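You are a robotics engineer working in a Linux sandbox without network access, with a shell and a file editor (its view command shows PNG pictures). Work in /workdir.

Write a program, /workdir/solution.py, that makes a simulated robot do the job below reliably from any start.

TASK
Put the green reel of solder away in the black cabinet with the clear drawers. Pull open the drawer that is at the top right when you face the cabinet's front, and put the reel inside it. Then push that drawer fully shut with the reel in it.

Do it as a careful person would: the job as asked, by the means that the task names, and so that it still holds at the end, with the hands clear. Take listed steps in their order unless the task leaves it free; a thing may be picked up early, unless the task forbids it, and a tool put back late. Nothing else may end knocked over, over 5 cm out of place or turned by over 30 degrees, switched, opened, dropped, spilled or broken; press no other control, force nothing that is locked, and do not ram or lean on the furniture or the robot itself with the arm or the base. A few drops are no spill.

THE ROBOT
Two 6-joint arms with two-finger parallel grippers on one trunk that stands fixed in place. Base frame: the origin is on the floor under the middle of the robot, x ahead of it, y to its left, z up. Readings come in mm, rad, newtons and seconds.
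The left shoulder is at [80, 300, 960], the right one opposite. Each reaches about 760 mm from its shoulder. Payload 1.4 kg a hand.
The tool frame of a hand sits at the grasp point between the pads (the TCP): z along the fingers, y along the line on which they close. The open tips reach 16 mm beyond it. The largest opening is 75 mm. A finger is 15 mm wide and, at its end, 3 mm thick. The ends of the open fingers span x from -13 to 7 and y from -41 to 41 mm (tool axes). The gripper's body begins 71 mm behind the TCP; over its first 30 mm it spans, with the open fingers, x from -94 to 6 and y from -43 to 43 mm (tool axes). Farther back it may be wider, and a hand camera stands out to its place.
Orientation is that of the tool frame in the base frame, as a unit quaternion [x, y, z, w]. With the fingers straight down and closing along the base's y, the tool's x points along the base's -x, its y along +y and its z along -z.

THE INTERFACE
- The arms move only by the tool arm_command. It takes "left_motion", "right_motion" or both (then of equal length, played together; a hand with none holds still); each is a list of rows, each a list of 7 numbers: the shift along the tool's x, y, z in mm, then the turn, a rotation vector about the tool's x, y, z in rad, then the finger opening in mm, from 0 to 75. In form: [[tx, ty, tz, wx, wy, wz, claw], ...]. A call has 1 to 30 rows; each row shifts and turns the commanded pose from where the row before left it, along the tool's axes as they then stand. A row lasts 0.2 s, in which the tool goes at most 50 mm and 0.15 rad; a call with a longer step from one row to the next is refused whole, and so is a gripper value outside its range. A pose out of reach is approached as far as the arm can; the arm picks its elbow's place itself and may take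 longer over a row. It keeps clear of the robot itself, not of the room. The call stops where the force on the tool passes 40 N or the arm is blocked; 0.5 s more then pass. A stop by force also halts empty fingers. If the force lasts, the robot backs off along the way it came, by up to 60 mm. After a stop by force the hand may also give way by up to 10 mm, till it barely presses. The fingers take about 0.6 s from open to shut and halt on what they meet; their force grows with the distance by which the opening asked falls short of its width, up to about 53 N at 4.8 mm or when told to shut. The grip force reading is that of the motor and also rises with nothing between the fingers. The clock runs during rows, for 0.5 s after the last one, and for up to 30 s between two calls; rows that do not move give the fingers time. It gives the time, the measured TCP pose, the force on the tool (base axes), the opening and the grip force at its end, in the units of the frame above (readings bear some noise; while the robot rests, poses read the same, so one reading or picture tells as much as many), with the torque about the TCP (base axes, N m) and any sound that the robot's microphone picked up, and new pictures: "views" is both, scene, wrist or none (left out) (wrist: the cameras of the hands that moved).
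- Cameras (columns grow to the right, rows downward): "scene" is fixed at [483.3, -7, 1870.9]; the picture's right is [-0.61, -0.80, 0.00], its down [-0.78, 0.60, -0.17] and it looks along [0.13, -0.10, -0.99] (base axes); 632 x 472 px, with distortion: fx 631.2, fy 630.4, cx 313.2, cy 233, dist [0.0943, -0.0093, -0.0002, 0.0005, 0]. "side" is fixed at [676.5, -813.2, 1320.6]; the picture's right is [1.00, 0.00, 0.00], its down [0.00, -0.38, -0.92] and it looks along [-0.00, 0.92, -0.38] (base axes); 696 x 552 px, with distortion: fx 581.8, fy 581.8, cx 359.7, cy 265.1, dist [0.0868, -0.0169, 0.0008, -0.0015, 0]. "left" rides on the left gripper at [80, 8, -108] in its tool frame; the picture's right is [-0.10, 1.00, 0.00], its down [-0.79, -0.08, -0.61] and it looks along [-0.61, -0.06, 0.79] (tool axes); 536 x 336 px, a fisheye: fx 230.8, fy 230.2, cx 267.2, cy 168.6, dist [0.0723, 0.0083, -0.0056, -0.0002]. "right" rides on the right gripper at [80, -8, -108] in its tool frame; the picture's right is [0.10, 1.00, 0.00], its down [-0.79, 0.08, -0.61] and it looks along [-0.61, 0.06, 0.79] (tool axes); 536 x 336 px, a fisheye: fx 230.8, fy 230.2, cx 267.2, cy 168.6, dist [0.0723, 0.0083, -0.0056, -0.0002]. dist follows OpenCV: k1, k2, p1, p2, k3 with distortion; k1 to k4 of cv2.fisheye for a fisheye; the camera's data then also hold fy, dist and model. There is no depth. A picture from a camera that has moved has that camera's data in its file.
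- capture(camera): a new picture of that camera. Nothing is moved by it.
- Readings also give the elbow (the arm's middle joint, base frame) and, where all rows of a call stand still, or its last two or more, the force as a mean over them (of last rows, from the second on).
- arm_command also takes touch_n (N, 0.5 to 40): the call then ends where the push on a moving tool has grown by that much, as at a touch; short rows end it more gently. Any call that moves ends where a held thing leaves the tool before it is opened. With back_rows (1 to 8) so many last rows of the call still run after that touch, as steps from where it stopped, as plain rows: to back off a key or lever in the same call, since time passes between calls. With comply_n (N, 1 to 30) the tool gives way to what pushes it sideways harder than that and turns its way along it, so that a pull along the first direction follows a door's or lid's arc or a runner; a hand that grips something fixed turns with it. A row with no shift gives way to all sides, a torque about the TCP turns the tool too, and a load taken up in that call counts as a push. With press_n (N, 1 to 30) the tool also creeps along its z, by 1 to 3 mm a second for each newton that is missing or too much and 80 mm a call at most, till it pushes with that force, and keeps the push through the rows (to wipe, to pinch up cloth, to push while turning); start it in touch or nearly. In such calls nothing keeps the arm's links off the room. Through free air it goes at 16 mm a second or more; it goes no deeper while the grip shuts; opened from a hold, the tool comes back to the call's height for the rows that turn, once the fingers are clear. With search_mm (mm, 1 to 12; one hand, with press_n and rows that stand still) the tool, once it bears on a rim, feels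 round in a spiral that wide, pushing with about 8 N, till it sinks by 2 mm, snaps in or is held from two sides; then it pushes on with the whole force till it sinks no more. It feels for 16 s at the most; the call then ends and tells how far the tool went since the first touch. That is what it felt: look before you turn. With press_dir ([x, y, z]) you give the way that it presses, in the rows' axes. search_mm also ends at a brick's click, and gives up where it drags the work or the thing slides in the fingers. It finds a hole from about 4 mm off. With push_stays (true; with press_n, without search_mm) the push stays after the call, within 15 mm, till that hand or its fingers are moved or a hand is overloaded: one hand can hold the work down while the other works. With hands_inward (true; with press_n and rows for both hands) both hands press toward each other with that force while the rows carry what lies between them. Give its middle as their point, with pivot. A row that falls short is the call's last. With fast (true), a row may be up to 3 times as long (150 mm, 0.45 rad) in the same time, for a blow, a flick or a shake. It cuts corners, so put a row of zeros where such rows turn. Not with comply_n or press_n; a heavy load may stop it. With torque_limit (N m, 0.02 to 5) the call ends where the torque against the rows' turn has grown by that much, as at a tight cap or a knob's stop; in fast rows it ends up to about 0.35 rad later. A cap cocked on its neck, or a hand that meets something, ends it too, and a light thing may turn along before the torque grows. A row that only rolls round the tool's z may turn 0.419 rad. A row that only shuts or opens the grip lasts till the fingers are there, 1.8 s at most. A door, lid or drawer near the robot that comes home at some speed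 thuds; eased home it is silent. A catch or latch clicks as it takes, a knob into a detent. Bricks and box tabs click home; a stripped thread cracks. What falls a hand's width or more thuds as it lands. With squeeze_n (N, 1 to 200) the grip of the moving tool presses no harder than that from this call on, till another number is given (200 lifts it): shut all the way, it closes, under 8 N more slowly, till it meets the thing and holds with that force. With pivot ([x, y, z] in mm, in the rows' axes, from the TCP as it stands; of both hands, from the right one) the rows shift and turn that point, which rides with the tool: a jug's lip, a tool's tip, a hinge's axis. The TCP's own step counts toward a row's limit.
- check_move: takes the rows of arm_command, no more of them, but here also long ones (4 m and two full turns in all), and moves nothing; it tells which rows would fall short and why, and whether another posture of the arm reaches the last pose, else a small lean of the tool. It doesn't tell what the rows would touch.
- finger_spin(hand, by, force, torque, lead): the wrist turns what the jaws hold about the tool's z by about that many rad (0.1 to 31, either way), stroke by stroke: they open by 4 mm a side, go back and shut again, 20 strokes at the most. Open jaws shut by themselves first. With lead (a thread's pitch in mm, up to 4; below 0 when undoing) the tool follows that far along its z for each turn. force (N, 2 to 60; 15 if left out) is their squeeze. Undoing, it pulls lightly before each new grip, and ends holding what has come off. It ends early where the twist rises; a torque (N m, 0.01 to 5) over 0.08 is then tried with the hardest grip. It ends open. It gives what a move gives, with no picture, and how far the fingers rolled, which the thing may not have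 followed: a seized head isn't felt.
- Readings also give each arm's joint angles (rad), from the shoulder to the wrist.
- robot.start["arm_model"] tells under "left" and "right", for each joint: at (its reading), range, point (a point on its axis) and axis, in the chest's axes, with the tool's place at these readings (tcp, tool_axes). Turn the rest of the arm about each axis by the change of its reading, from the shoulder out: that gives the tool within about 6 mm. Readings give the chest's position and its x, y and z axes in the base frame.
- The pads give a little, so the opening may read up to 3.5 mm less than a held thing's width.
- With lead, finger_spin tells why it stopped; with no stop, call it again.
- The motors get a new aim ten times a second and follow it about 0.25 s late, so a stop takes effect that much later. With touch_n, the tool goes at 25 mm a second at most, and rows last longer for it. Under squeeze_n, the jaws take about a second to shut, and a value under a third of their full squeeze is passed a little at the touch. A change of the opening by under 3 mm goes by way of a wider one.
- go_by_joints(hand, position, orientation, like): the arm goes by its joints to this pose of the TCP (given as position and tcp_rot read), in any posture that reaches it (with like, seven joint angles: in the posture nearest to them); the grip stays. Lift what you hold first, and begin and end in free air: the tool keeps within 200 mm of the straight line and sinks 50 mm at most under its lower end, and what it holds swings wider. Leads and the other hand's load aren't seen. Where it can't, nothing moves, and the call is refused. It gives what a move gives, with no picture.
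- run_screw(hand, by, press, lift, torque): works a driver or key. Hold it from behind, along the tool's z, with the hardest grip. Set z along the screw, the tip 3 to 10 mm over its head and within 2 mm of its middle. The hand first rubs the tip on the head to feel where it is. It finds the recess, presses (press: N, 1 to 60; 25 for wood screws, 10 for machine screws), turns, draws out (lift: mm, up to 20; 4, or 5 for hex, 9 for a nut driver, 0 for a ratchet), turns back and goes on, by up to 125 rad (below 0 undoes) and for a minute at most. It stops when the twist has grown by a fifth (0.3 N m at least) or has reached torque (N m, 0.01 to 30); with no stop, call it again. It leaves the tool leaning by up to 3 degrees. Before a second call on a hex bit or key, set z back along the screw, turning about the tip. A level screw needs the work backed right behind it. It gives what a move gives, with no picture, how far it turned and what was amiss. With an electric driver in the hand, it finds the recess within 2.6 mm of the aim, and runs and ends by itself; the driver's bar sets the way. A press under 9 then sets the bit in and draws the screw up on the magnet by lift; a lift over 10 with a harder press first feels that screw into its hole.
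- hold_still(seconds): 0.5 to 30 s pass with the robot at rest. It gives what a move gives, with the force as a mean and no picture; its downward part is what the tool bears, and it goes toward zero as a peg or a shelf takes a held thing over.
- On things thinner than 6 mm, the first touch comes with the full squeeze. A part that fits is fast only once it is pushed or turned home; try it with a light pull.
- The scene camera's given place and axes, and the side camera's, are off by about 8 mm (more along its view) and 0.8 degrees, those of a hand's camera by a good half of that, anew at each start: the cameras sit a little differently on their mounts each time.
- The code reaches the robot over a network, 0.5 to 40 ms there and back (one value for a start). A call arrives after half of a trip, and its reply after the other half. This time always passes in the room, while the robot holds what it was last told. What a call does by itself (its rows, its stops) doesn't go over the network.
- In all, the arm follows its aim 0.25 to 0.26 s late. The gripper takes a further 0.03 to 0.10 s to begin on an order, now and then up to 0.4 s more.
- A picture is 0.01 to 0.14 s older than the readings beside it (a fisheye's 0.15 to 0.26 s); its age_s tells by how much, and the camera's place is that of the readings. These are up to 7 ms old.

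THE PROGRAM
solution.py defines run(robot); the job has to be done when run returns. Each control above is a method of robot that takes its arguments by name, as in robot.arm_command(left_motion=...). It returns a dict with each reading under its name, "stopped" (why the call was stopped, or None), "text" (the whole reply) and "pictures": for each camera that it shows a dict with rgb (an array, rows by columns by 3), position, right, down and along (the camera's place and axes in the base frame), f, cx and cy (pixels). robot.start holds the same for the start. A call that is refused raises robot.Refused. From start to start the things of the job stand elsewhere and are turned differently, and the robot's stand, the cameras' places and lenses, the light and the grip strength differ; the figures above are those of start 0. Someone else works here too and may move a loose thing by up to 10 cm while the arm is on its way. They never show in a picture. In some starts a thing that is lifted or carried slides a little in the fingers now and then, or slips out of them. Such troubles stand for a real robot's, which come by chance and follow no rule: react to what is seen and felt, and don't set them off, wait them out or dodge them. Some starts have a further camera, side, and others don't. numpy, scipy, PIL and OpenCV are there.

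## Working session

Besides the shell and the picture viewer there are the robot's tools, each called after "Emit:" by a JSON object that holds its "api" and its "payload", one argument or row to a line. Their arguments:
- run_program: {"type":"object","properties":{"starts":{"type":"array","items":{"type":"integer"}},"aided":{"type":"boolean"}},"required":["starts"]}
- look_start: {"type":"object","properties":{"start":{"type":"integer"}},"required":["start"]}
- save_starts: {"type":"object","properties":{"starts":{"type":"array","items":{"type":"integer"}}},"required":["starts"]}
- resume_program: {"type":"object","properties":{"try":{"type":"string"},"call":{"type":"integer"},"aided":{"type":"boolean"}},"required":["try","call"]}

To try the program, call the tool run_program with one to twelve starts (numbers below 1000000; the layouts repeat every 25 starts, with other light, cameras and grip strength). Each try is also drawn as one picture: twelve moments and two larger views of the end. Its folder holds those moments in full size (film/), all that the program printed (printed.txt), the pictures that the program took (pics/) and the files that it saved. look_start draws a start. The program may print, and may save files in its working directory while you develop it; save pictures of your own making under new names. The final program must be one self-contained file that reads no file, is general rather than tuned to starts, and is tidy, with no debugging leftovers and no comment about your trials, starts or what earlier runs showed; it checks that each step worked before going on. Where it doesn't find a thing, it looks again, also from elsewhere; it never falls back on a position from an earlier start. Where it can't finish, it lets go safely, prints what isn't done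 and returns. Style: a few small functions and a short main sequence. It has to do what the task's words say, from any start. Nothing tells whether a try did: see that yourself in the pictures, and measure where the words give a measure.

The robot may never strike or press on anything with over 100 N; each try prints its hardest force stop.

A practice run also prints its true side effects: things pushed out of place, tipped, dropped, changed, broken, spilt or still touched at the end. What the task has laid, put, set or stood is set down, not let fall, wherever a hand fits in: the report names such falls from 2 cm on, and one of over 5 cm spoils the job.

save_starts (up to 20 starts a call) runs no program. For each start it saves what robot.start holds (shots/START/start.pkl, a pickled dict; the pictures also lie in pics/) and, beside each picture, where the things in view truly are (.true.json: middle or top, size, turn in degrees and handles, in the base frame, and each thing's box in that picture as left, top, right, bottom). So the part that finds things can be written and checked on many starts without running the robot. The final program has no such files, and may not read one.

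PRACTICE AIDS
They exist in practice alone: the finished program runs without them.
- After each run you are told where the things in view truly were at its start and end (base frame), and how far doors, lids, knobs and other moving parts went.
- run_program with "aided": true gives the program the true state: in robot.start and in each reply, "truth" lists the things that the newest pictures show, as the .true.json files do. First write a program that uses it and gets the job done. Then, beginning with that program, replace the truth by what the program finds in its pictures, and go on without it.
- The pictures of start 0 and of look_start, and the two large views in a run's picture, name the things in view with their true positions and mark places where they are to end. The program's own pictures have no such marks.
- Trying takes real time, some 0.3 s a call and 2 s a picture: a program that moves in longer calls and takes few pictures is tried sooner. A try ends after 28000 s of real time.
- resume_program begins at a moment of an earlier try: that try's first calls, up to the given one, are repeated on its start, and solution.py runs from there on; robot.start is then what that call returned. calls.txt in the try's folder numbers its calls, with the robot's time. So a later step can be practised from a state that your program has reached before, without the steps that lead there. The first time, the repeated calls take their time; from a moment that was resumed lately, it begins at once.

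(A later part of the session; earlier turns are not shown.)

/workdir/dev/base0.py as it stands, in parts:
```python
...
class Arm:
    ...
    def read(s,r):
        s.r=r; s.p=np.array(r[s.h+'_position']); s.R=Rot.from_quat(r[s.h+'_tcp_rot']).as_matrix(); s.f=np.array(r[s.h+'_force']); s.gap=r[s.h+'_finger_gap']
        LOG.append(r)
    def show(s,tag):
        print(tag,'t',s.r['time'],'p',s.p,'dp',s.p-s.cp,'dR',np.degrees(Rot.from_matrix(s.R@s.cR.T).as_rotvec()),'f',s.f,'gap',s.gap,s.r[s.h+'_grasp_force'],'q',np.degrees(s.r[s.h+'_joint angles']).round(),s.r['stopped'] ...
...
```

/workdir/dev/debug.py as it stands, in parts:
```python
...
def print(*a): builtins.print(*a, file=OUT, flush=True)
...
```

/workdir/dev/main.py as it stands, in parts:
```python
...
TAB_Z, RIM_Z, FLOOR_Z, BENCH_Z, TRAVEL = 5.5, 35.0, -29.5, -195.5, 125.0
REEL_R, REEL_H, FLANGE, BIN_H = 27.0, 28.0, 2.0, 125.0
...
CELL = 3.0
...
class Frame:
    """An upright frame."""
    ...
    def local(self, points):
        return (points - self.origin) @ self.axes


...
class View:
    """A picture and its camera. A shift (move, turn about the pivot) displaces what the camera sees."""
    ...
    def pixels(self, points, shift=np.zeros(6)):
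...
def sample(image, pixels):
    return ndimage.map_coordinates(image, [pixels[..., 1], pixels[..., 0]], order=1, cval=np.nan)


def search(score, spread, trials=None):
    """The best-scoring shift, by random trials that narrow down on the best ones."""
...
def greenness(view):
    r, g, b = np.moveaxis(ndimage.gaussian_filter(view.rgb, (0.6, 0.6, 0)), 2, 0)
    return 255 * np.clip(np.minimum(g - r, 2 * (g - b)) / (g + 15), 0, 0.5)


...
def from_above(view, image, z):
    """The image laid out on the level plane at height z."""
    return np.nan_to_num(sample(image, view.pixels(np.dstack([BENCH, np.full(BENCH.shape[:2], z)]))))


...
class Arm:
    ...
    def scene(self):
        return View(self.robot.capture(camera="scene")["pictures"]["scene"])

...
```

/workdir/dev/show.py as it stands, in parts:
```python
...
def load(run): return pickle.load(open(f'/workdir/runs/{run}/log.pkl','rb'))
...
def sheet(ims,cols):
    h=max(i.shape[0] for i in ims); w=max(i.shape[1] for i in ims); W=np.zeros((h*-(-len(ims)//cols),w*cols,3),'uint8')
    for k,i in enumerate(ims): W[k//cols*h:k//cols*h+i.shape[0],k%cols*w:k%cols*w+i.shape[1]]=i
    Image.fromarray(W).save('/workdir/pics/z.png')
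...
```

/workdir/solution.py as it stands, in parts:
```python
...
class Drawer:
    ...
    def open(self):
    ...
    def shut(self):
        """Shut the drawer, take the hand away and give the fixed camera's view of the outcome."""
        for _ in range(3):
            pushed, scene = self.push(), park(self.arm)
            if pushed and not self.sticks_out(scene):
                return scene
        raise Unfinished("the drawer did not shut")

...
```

View /workdir/runs/027_start13/film.png

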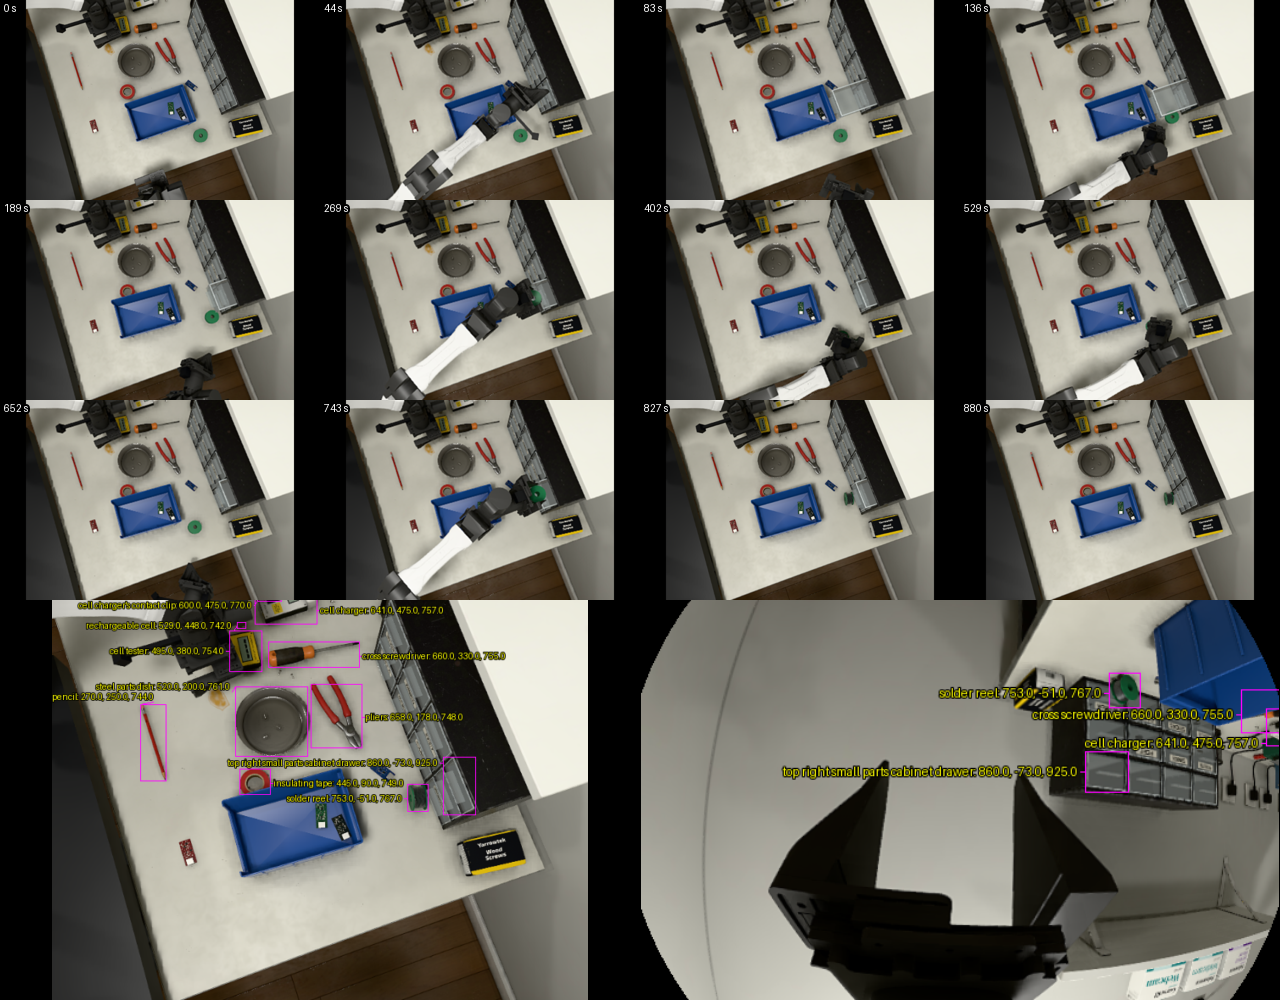

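```bash
cd /workdir && cat dev/a26.py; cat dev/a27.py; cat dev/show.py; ls runs | tail -40; ls dev
```

```text
import sys
args=sys.argv[1:]; sys.argv=['x','g']
exec(open('/workdir/dev/a16.py').read())
rob=R_(); rob.start=pickle.load(open('/workdir/shots/0/start.pkl','rb')); arm=Arm(rob)
arm.error=np.array([-6.,0,10]),turn(np.radians([0,-2,0])); arm.joints=arm.inverse(PARKING,tool_axes(0,50),arm.joints)
spot_bin=lambda s,z:[(Frame(cab.at(-247.5,23,BENCH_Z),cab.yaw),[120,78,125])]
for a in args:
    cab={'A':Frame(np.array([787,-73,935.5]),0),'B':Frame(np.array([787,-173,935.5]),0),'C':Frame(np.array([717,-113,935.5]),-45)}[a]; print(a)
    for X in (-47,-65,-85,-130,-200):
        row=''
        for Y in (-10,-30,-50,-75,-100,-130,-165):
            top=cab.at(X,Y,BENCH_Z+REEL_H); b=obstacles(None,cab)
            if clearance(top[None],b[2:])<30: row+='        .        '; continue
            g=Grasp.best(arm,top,b) or Rake.best(arm,top,b)
            if not g: row+='       ----      '; continue
            up=g.at+g.way+140*UP
            row+=f' {type(g).__name__[0]}{g.room(g.way):3.0f} {(np.degrees(np.arctan2(g.R[1,2],g.R[0,2]))-arm.bearing(top)):3.0f}/{np.degrees(np.arctan2(g.R[2,1],-g.R[2,0])):3.0f} {np.degrees(arm.elbow(g.at,g.R)):2.0f},{np.degrees(arm.elbow(up,arm.steadied(up,g.R))):2.0f}'
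        print(f'{X:4}',row,flush=True)
import sys,glob,re
__name__='x'
exec(open('/workdir/dev/show.py').read()); exec(open('/workdir/dev/job.py').read())
np.set_printoptions(precision=1, suppress=True, linewidth=220)
def truth(r, name): return next((t for t in r.get('truth', []) if t['name'] == name), None)
def match(view,z):
    r = np.hypot(*np.mgrid[-48:49:CELL, -48:49:CELL]); disc, ring = (r > 12) & (r < 26), (r > 38) & (r < 48)
    return cv2.filter2D(from_above(view, greenness(view), z), -1, disc / disc.sum() - 3 * ring / ring.sum()).max()
for d in sorted(sum((glob.glob('runs/'+a) for a in sys.argv[1:]),[])):
    log=pickle.load(open(f'{d}/log.pkl','rb'))
    m=re.search(r'CABINET \[(.*?)\] (\S+)',open(f'{d}/out.txt').read()); cab=Frame(np.array(m[1].split(),float),float(m[2]))
    t = truth(log[0], 'top right small parts cabinet drawer'); yaw = np.degrees(np.arctan2(-t['axis'][1], -t['axis'][0])); tc=Frame(np.array(t['handles'][0]) + turn(np.radians(yaw) * UP) @ [10, 0, -5.5],yaw)
    seen=set()
    for i,r in enumerate(log[1:],1):
        if 'scene' not in (r.get('pictures') or {}): continue
        e=truth(log[i-1],'solder reel'); o=truth(log[i-1],'top right small parts cabinet drawer')['now']>50
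        if not e or e['centre'][2]>800 or not o or tuple(e['centre']) in seen: continue
        seen.add(tuple(e['centre'])); v=View(r['pictures']['scene']); z=cab.origin[2] + BENCH_Z + REEL_H; top=spot_reel(v,z); tr=tc.local(np.array(e['centre']))[:2]
        if top is None: print(d,i,tr,'none',match(v,z)); continue
        v.pivot=top; sh,share=fit_silhouette(v,greenness(v),reel_outline(top,v.p),np.array([12,12,1,1e-3,1e-3,1e-3]))
        print(d[5:],i,tr,round(match(v,z)),round(match(v,cab.origin[2] + FLOOR_Z + REEL_H)),'spot',cab.local(top)[:2]-tr,'fit',cab.local(top+sh[:3])[:2]-tr,round(share,2))
import sys,pickle,json
exec(open('/workdir/dev/main.py').read())
from PIL import Image
def load(run): return pickle.load(open(f'/workdir/runs/{run}/log.pkl','rb'))
def draw(r,scale=1.0,gamma=.8):
    pic=list(r['pictures'].values())[0]; v=View(pic)
    im=cv2.resize((255*(v.rgb/255)**gamma).astype('uint8'),None,fx=scale,fy=scale,interpolation=cv2.INTER_CUBIC)
    if 'after' in r:
        v.p,v.R=r['after']
        if r['kind']=='locate':
            P=fronts_outline(Frame(*r['args'][0]))[0]
        else: P=reel_outline(r['args'][0],v.p)[0]
        for u in v.pixels(P): cv2.circle(im,tuple(((u+.5)*scale).astype(int).tolist()),1,(255,0,0),-1)
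    return im[::-1,::-1] if pic['model']=='fisheye' else im
def sheet(ims,cols):
    h=max(i.shape[0] for i in ims); w=max(i.shape[1] for i in ims); W=np.zeros((h*-(-len(ims)//cols),w*cols,3),'uint8')
    for k,i in enumerate(ims): W[k//cols*h:k//cols*h+i.shape[0],k%cols*w:k%cols*w+i.shape[1]]=i
    Image.fromarray(W).save('/workdir/pics/z.png')
if __name__=='__main__':
    ims=[]
    for a in sys.argv[3:]:
        run,idx=a.split(':'); L=load(run)
        ims+=[draw(L[int(i)],float(sys.argv[2])) for i in idx.split(',')]
    sheet(ims,int(sys.argv[1]))
014_start4
014_start6
015_start10
015_start2
015_start5
015_start7
015_start8
015_start9
016_start10
017_start10
018_start10
019_start10
019_start2
020_start0
020_start10
021_start10
022_start10
022_start12
022_start13
022_start14
022_start15
022_start16
022_start26
022_start36
023_start10
023_start13
023_start14
023_start15
023_start36
024_start0
024_start1
024_start13
024_start17
024_start18
024_start19
024_start21
024_start24
025_start24
026_start24
027_start13
a1.py
a10.py
a11.py
a12.py
a13.py
a14.py
a15.py
a16.py
a2.py
a20.py
a21.py
a22.py
a23.py
a24.py
a25.py
a26.py
a27.py
a3.py
a4.py
a5.py
a5b.py
a6.py
a7.py
a8.py
a9.py
base0.py
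brief.sh
cam.py
core.py
debug.py
errs.pkl
exp1.py
exp2.py
exp3.py
fing.pkl
fing0.py
grid0.py
job.py
job_015.py
job_022.py
job_024.py
job_025.py
kin.py
lag0.py
main.py
main_013.py
main_022.py
main_024.py
main_025.py
mk.sh
mont.py
moves.py
opt.py
p1.py
plot.py
reach0.py
scene0.py
scene1.py
scene2.py
scene3.py
show.py
t1.py
```

```bash
cd /workdir && cat > dev/a28.py <<'P'
# drawer strip seen from above at rim height, for all logged scene pictures
import sys,glob,re
__name__='x'
exec(open('/workdir/dev/show.py').read()); exec(open('/workdir/dev/job.py').read())
np.set_printoptions(precision=1, suppress=True, linewidth=220)
def truth(r, name): return next((t for t in r.get('truth', []) if t['name'] == name), None)
def scenes(d):
    log=pickle.load(open(f'{d}/log.pkl','rb'))
    m=re.search(r'CABINET \[(.*?)\] (\S+)',open(f'{d}/out.txt').read()); cab=Frame(np.array(m[1].split(),float),float(m[2]))
    out=[]
    for i,r in enumerate(log[1:],1):
        if 'scene' not in (r.get('pictures') or {}): continue
        e=truth(log[i-1],'solder reel') or truth(r,'solder reel'); o=truth(log[i-1],'top right small parts cabinet drawer') or truth(r,'top right small parts cabinet drawer')
        out.append((i,View(r['pictures']['scene']),o and o['now'],e and cab.local(np.array(e['centre']))))
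    return cab,out
if sys.argv[0].endswith('a28.py'):
  ims=[]
  for d in sorted(sum((glob.glob('runs/'+a) for a in sys.argv[1:]),[])):
    cab,S=scenes(d); seen=set()
    for i,v,o,e in S:
        key=(round(o/5),e is not None and e[2]>-100)
        if key in seen: continue
        seen.add(key)
        G=np.moveaxis(np.mgrid[-160:20:1.,-80:80:1.,RIM_Z:RIM_Z+1],0,3)[:,:,0]@cab.axes.T+cab.origin
        im=np.dstack([np.nan_to_num(sample(v.rgb[...,c],v.pixels(G))) for c in range(3)]).clip(0,255).astype('uint8').copy()
        cv2.putText(im,f'{d[5:8]}.{d[14:]} {o:.0f}',(2,12),0,.4,(255,0,0)); ims.append(im)
  sheet(ims,8)
P
python3 dev/a28.py '027_*' '024_*' '023_*'
```

```text
Traceback (most recent call last):
  File "/workdir/dev/a28.py", line 21, in <module>
    key=(round(o/5),e is not None and e[2]>-100)
               ~^~
TypeError: unsupported operand type(s) for /: 'NoneType' and 'int'
```

View /workdir/pics/z.png

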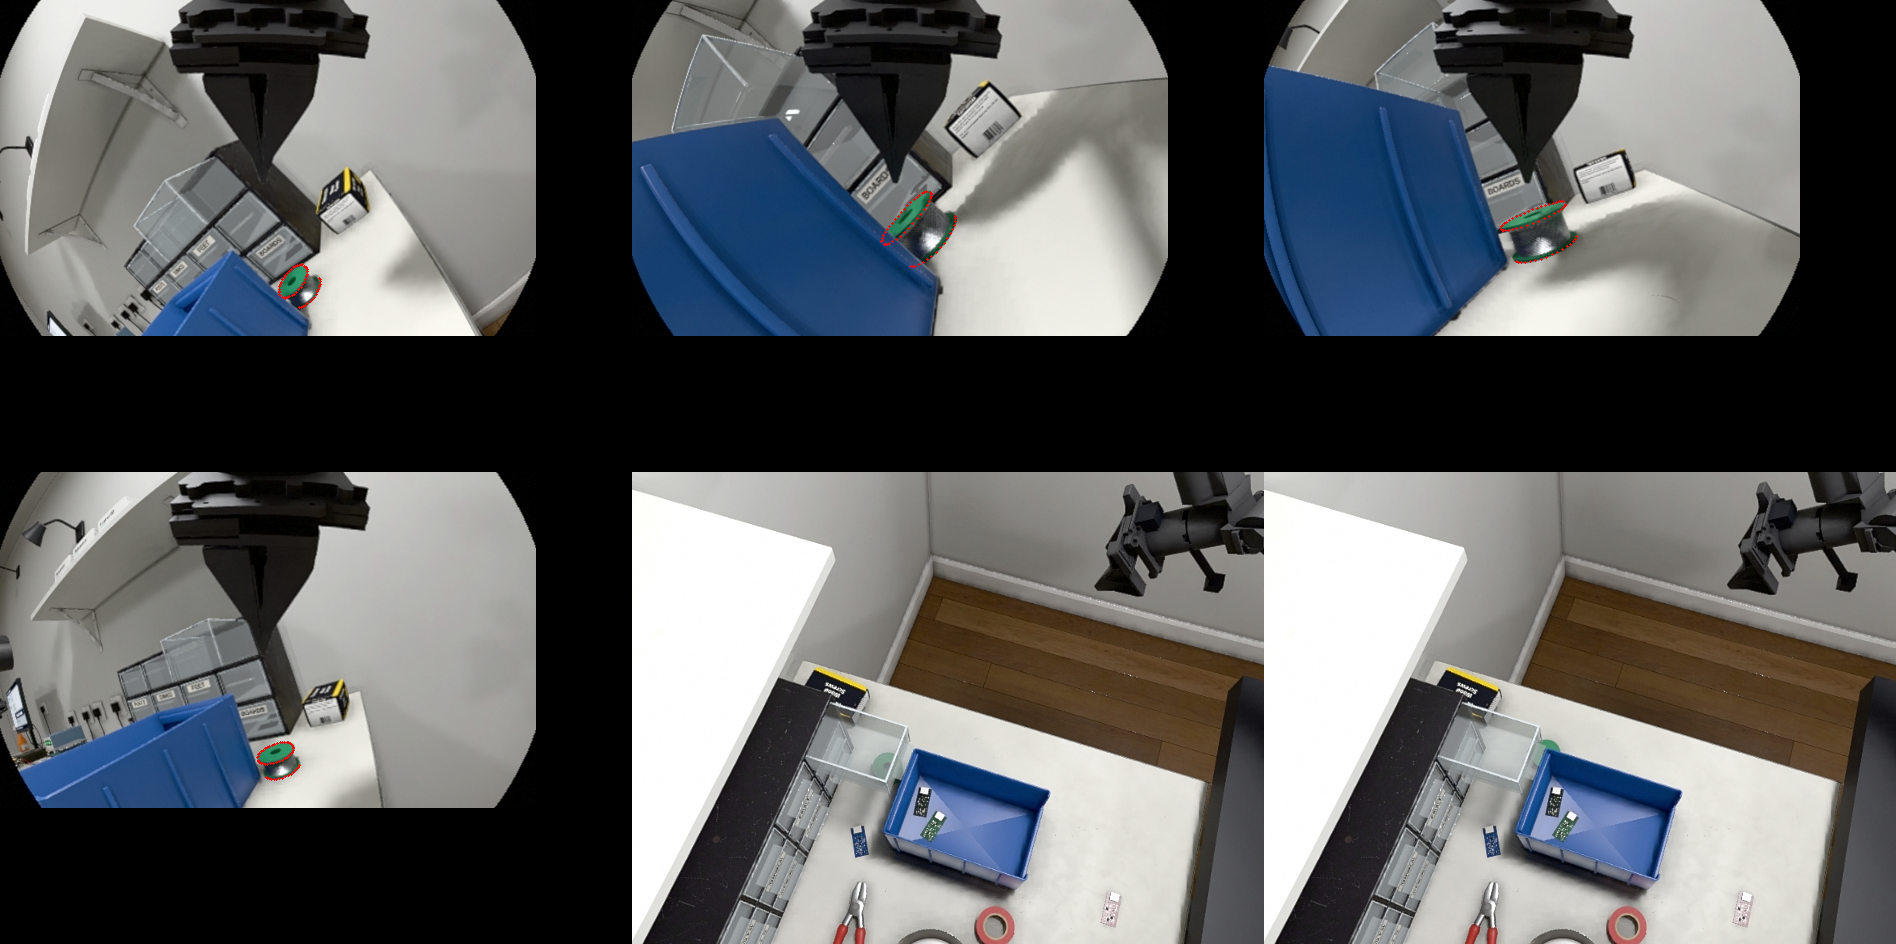

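```bash
cd /workdir && python3 - <<'P'
s=open('dev/a28.py').read()
s=s.replace("""        e=truth(log[i-1],'solder reel') or truth(r,'solder reel'); o=truth(log[i-1],'top right small parts cabinet drawer') or truth(r,'top right small parts cabinet drawer')
""","""        e=truth(r,'solder reel') or truth(log[i-1],'solder reel'); o=next(t for q in log[i::-1] if (t:=truth(q,'top right small parts cabinet drawer')))
""")
open('dev/a28.py','w').write(s)
P
python3 dev/a28.py '027_*' '024_*' '023_*'
```

```text
(no output)
```

View /workdir/pics/z.png

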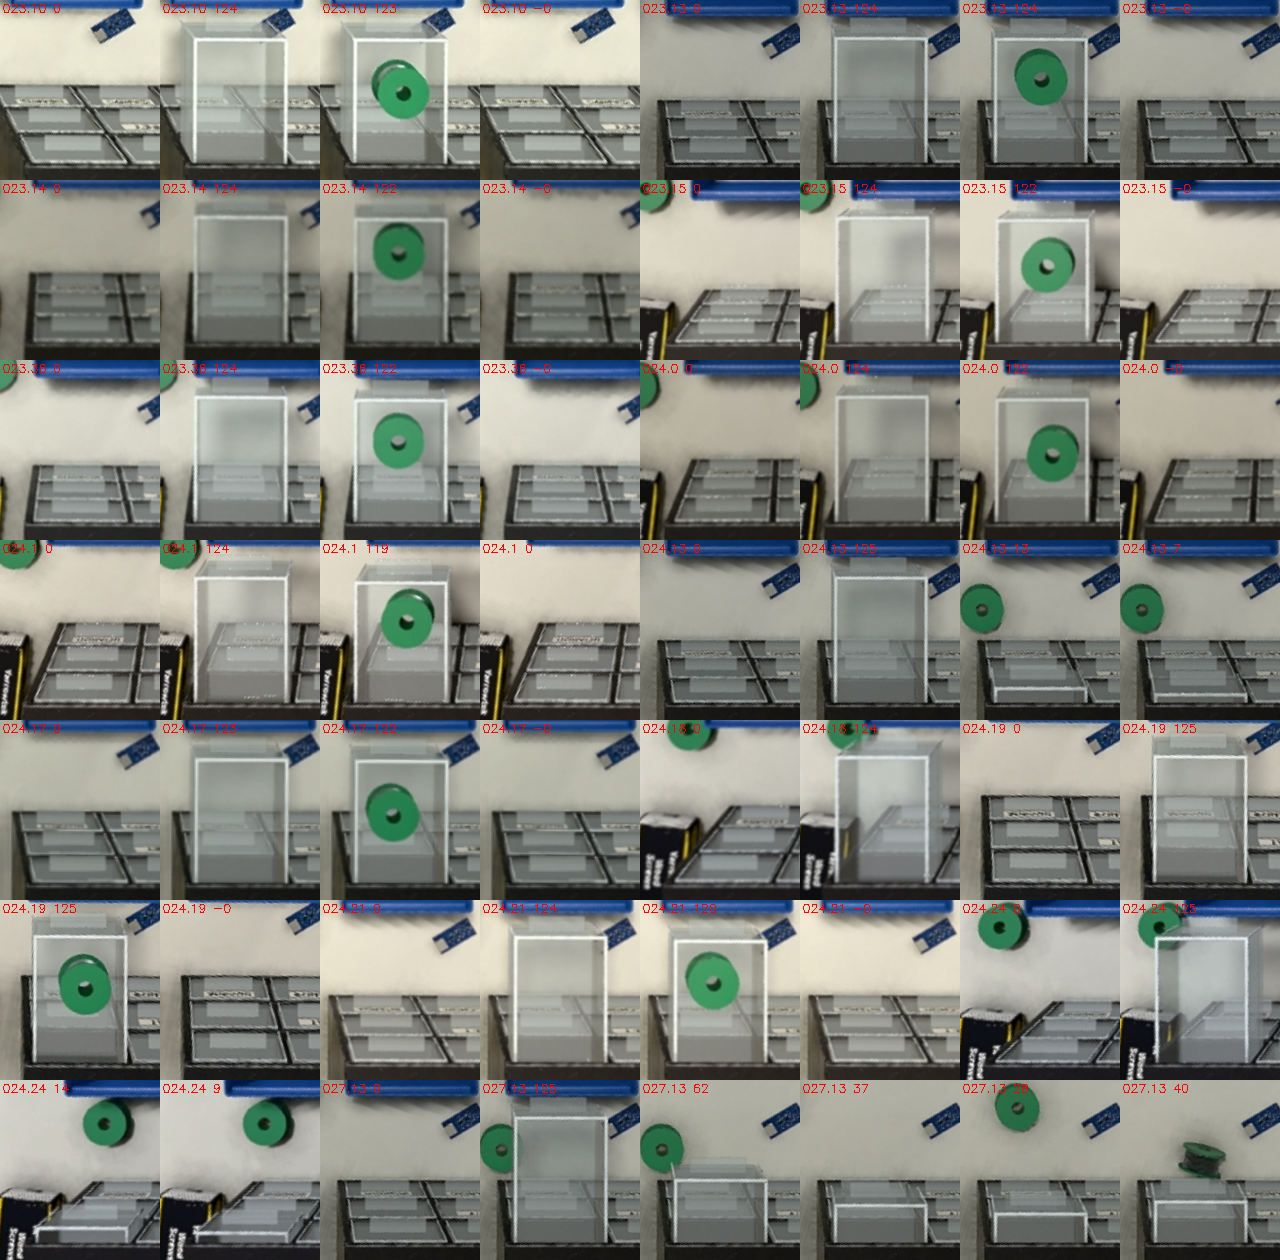

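```bash
cd /workdir && tail -22 runs/027_start13/out.txt | cut -c1-330; cat > dev/a29.py <<'P'
import sys; sys.argv[0]='x'
exec(open('/workdir/dev/a28.py').read())
def ridge(cab,scene,shut):
    x,y=np.mgrid[-140:12,-30:31]
    at=scene.pixels(np.dstack([x,y,0*x+RIM_Z])@cab.axes.T+cab.origin)
    line=np.median(sample(scene.log-shut.log,at),1)
    r=line[5:-5]-np.maximum(line[:-10],line[10:])
    line2=np.median(sample(scene.log,at),1)
    r2=line2[5:-5]-np.maximum(line2[:-10],line2[10:])
    return -x[5+r.argmax(),0],r.max(),np.sort(r[np.abs(np.arange(len(r))-r.argmax())>6])[-1],-x[5+r2.argmax(),0],r2.max()
def match(view,z):
    r = np.hypot(*np.mgrid[-48:49:CELL, -48:49:CELL]); disc, ring = (r > 12) & (r < 26), (r > 38) & (r < 48)
    return cv2.filter2D(from_above(view, greenness(view), z), -1, disc / disc.sum() - 3 * ring / ring.sum()).max()
for d in sorted(sum((glob.glob('runs/'+a) for a in sys.argv[1:]),[])):
    cab,S=scenes(d); seen=set()
    for i,v,o,e in S[1:]:
        key=(round(o/5),e is not None and e[2]>-100)
        if key in seen: continue
        seen.add(key); print(d[5:],i,o,'| %d %.2f %.2f | %d %.2f'%ridge(cab,v,S[0][1]),'| IN %.0f'%match(v,cab.origin[2] + FLOOR_Z + REEL_H) if key[1] and o>100 else '')
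P
python3 dev/a29.py '027_*' '024_*' '023_*' '022_*'
```

```text
LAID True
 t824.1 p [ 446.1 -405.3 1073.9] [ 1. 50.] e97 miss [16.1 -5.3 28.9] lag [ 0.4  0.4 -1.3  1.5  0.6 -0.7] f [ 1.  0. -5.] gap 69.3 | 40.2 ([753, -51, 767], 90) 
 t827.3 p [ 429.5 -400.8 1044.6] [-0. 50.] e108 miss [-0.5 -0.8 -0.4] lag [ 0.3 -0.5 -0.2  0.1  0.4 -0.2] f [ 3. -2.  1.] gap 69.3 | 40.2 ([753, -51, 767], 90) 
STOWED True (array([ -34. ,   22. , -168.5]), 90)
 t834.9 p [ 586.2  -82.3 1050. ] [21. 90.] e107 miss [ 0.4 -1.6 -0.5] lag [ 0.2  0.7 -0.5 -0.5 -0.2 -0.4] f [-3. -2.  1.] gap 44.8 | 40.2 ([753, -51, 767], 90) 
 t839.1 p [585.2 -81.8 943.9] [21. 90.] e110 miss [-0.6 -1.1 -2.1] lag [ 0.2  0.7 -0.7 -0.5  0.2  0.1] f [-3. -2.  3.] gap 44.8 | 40.2 ([753, -51, 767], 90) 
 t842.1 p [604.6 -77.4 946.9] [22. 90.] e105 miss [-1.2  3.6  0.9] lag [-0.5  0.8 -0.4  0.7 -0.2  0.2] f [-5. -1.  2.] gap 44.8 | 40.2 ([753, -51, 767], 90) 
 t846.5 p [735.  -80.4 946.7] [22. 90.] e57 miss [-0.2  1.5  0.2] lag [-0.1  0.8 -0.5  0.4  0.3 -0.3] f [-7. -2.  2.] gap 44.8 | 21.3 ([753, -51, 767], 90) 
 t848.9 p [741.1 -80.3 946.7] [21. 90.] e54 miss [0.1 0.2 0. ] lag [-0.1  0.8 -0.6  0.4  0.6 -0.4] f [-8. -3.  2.] gap 44.8 | 15.3 ([753, -51, 767], 90) 
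 t851.3 p [747.2 -79.2 947.1] [21. 90.] e50 miss [0.1 1.4 0.4] lag [-0.3  0.6 -0.1  0.1  0.1 -0.4] f [-9. -3.  2.] gap 44.8 | 9.5 ([753, -51, 767], 90) 
 t853.6 p [753.2 -80.7 947.3] [21. 90.] e45 miss [0.  0.  0.6] lag [-0.2  0.6  0.2 -0.   0.  -0.4] f [-5. -1.  1.] gap 44.8 | 0.0 ([753, -51, 767], 90) heard: click 
 t856.0 p [758.1 -81.7 945.7] [21. 90.] e42 miss [-1.1 -0.9 -1. ] lag [-0.3  1.1 -1.   0.6 -0.3 -0.5] f [-17.  -5.   3.] gap 44.8 | -0.0 ([753, -51, 767], 90) 
 t857.9 p [757.8 -81.  946. ] [19. 91.] e41 miss [-6.3 -0.1 -0.7] lag [0. 0. 0. 0. 0. 0.] f [-2.  0.  0.] gap 44.8 | -0.0 ([753, -51, 767], 90) stopped in row 7 (right hand): the force on the tool passed its limit at 40 N (the readings are from after the stop); the commanded pose is now the measured one
 t858.7 p [757.3 -79.1 943.6] [20. 90.] e41 miss [-6.8  1.8 -3.1] lag [ 0.   0.  -0.1 -0.2  0.6  0. ] f [-9. -3.  0.] gap 44.8 | -0.0 ([753, -51, 767], 90) 
FELT True [-12.9   6.6   3.2] [20.1 90.4] e41 False
 t865.0 p [757.3 -79.2 943.3] [20. 90.] e41 miss [-6.8  1.7 -3.4] lag [ 0.   0.  -0.1 -0.3  0.5 -0.1] f [-10.  -3.  -0.] gap 66.3 | -0.0 ([753, -51, 767], 90) 
 t867.1 p [754.8 -78.1 941.8] [22. 90.] e44 miss [169.    2.6  -4.2] lag [0. 0. 0. 0. 0. 0.] f [-3. -2.  2.] gap 66.2 | -0.0 ([753, -51, 767], 90) stopped in row 8 (right hand): the force on the tool passed its limit at 44 N (the readings are from after the stop); the commanded pose is now the measured one
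 t872.1 p [ 582.9  -79.4 1049.3] [21. 90.] e108 miss [-2.9  1.3 -1.2] lag [-0.6 -1.1  0.2  1.7 -1.2  0.1] f [ 4.  2. -2.] gap 75.0 | -0.0 ([753, -51, 767], 90) 
PUSHED True
 t879.9 p [ 429.5 -398.2 1043.8] [-0. 50.] e106 miss [-0.5  1.8 -1.2] lag [-0.3  1.1 -1.3  0.9 -0.4 -0. ] f [-4.  2. -2.] gap 69.7 | -0.0 ([753, -51, 767], 90) 
STICKS False
Done: the reel is in the top right drawer, and the drawer is shut.
022_start10 25 123.6 | 73 0.32 0.31 | 120 0.24 
022_start10 44 120.8 | 26 0.31 0.27 | 118 0.25 | IN 103
022_start10 56 -0.0 | -5 0.00 0.00 | -1 0.24 
022_start12 27 123.5 | 121 0.34 0.31 | 121 0.40 
022_start12 55 121.1 | 119 0.39 0.21 | 119 0.39 | IN 107
022_start12 67 -0.0 | 105 0.00 0.00 | 0 0.28 
022_start13 27 124.8 | 122 0.34 0.25 | 122 0.33 
022_start13 83 122.5 | 120 0.35 0.25 | 120 0.34 | IN 103
022_start13 95 67.5 | 28 0.23 0.22 | 65 0.37 
022_start14 51 124.8 | 123 0.29 0.21 | 123 0.29 
022_start14 76 118.6 | 117 0.32 0.21 | 118 0.31 | IN 102
022_start14 88 -0.0 | 32 0.00 0.00 | 1 0.21 
022_start15 49 124.8 | 4 0.20 0.15 | 123 0.09 
022_start15 93 123.9 | 4 0.20 0.15 | 122 0.09 | IN 108
022_start15 105 11.8 | 11 0.30 0.10 | 11 0.41 
022_start16 28 123.0 | 35 0.80 0.73 | 121 0.24 
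022_start16 55 119.7 | 69 0.89 0.81 | 118 0.33 | IN 121
022_start16 67 -0.0 | 98 0.01 0.01 | 40 0.15 
022_start26 27 124.5 | 5 0.21 0.18 | 122 0.17 
022_start26 50 121.6 | 5 0.22 0.17 | 120 0.17 | IN 102
022_start26 62 -0.0 | 46 0.01 0.00 | 0 0.22 
022_start36 28 124.8 | 5 0.22 0.18 | 123 0.20 
022_start36 54 122.2 | 5 0.22 0.22 | 121 0.20 | IN 101
022_start36 66 -0.0 | 24 0.00 0.00 | 0 0.20 
023_start10 29 123.9 | 73 0.32 0.31 | 121 0.25 
023_start10 86 123.4 | 74 0.45 0.31 | 120 0.25 | IN 104
023_start10 100 -0.0 | 27 0.00 0.00 | -1 0.24 
023_start13 28 124.4 | 122 0.34 0.24 | 122 0.34 
023_start13 85 123.6 | 121 0.34 0.25 | 121 0.33 | IN 102
023_start13 99 -0.0 | -5 0.00 0.00 | -1 0.29 
023_start14 29 124.4 | 123 0.27 0.21 | 123 0.27 
023_start14 55 122.1 | 121 0.34 0.21 | 121 0.34 | IN 103
023_start14 70 -0.0 | -6 0.01 0.00 | 1 0.17 
023_start15 29 124.3 | 4 0.19 0.16 | 122 0.10 
023_start15 54 121.9 | 4 0.19 0.12 | 120 0.10 | IN 108
023_start15 68 -0.0 | 31 0.00 0.00 | 0 0.18 
023_start36 28 124.4 | 5 0.22 0.19 | 123 0.20 
023_start36 54 121.5 | 120 0.23 0.22 | 120 0.21 | IN 102
023_start36 68 -0.0 | 43 0.00 0.00 | 0 0.20 
024_start0 28 124.2 | 123 0.24 0.23 | 123 0.24 
024_start0 54 121.5 | 6 0.23 0.22 | 121 0.22 | IN 116
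024_start0 69 -0.0 | 48 0.01 0.00 | 1 0.25 
024_start1 28 123.5 | 27 0.28 0.20 | 122 0.19 
024_start1 55 118.8 | 27 0.28 0.20 | 116 0.20 | IN 120
024_start1 68 0.2 | 26 0.04 0.02 | 0 0.22 
024_start13 26 124.8 | 122 0.34 0.25 | 122 0.33 
024_start13 51 13.4 | 12 0.38 0.17 | 12 0.60 
024_start13 66 7.1 | 5 0.72 0.24 | 6 0.50 
024_start13 82 -0.0 | 71 0.00 0.00 | -1 0.30 
024_start17 29 122.9 | 120 0.35 0.19 | 120 0.34 
024_start17 57 121.5 | 67 0.45 0.35 | 119 0.35 | IN 98
024_start17 71 -0.0 | 54 0.00 0.00 | 50 0.11 
024_start18 27 124.3 | 7 0.19 0.14 | 123 0.12 
024_start18 53 -0.0 | 64 0.00 0.00 | 0 0.23 
024_start19 29 124.6 | 30 0.70 0.54 | 123 0.27 
024_start19 58 124.7 | 30 0.71 0.71 | 124 0.30 | IN 112
024_start19 72 -0.0 | 66 0.01 0.01 | 0 0.22 
024_start21 27 124.3 | 123 0.29 0.21 | 123 0.29 
024_start21 83 120.5 | 119 0.30 0.22 | 119 0.30 | IN 119
024_start21 98 -0.0 | -5 0.01 0.00 | 0 0.27 
024_start24 26 124.8 | 5 0.24 0.19 | 122 0.18 
024_start24 54 13.8 | 13 0.38 0.19 | 12 0.53 
024_start24 69 8.9 | 6 0.47 0.25 | 7 0.45 
024_start24 85 0.0 | 120 0.00 0.00 | -1 0.26 
027_start13 26 124.8 | 122 0.34 0.25 | 122 0.33 
027_start13 43 62.0 | 59 0.39 0.25 | 60 0.35 
027_start13 110 36.6 | 5 0.24 0.23 | 35 0.39 
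027_start13 190 28.1 | 27 0.68 0.24 | 26 0.47 
027_start13 265 40.2 | 39 0.39 0.24 | 38 0.30 
027_start13 281 -0.0 | 77 0.06 0.03 | -1 0.30 
```

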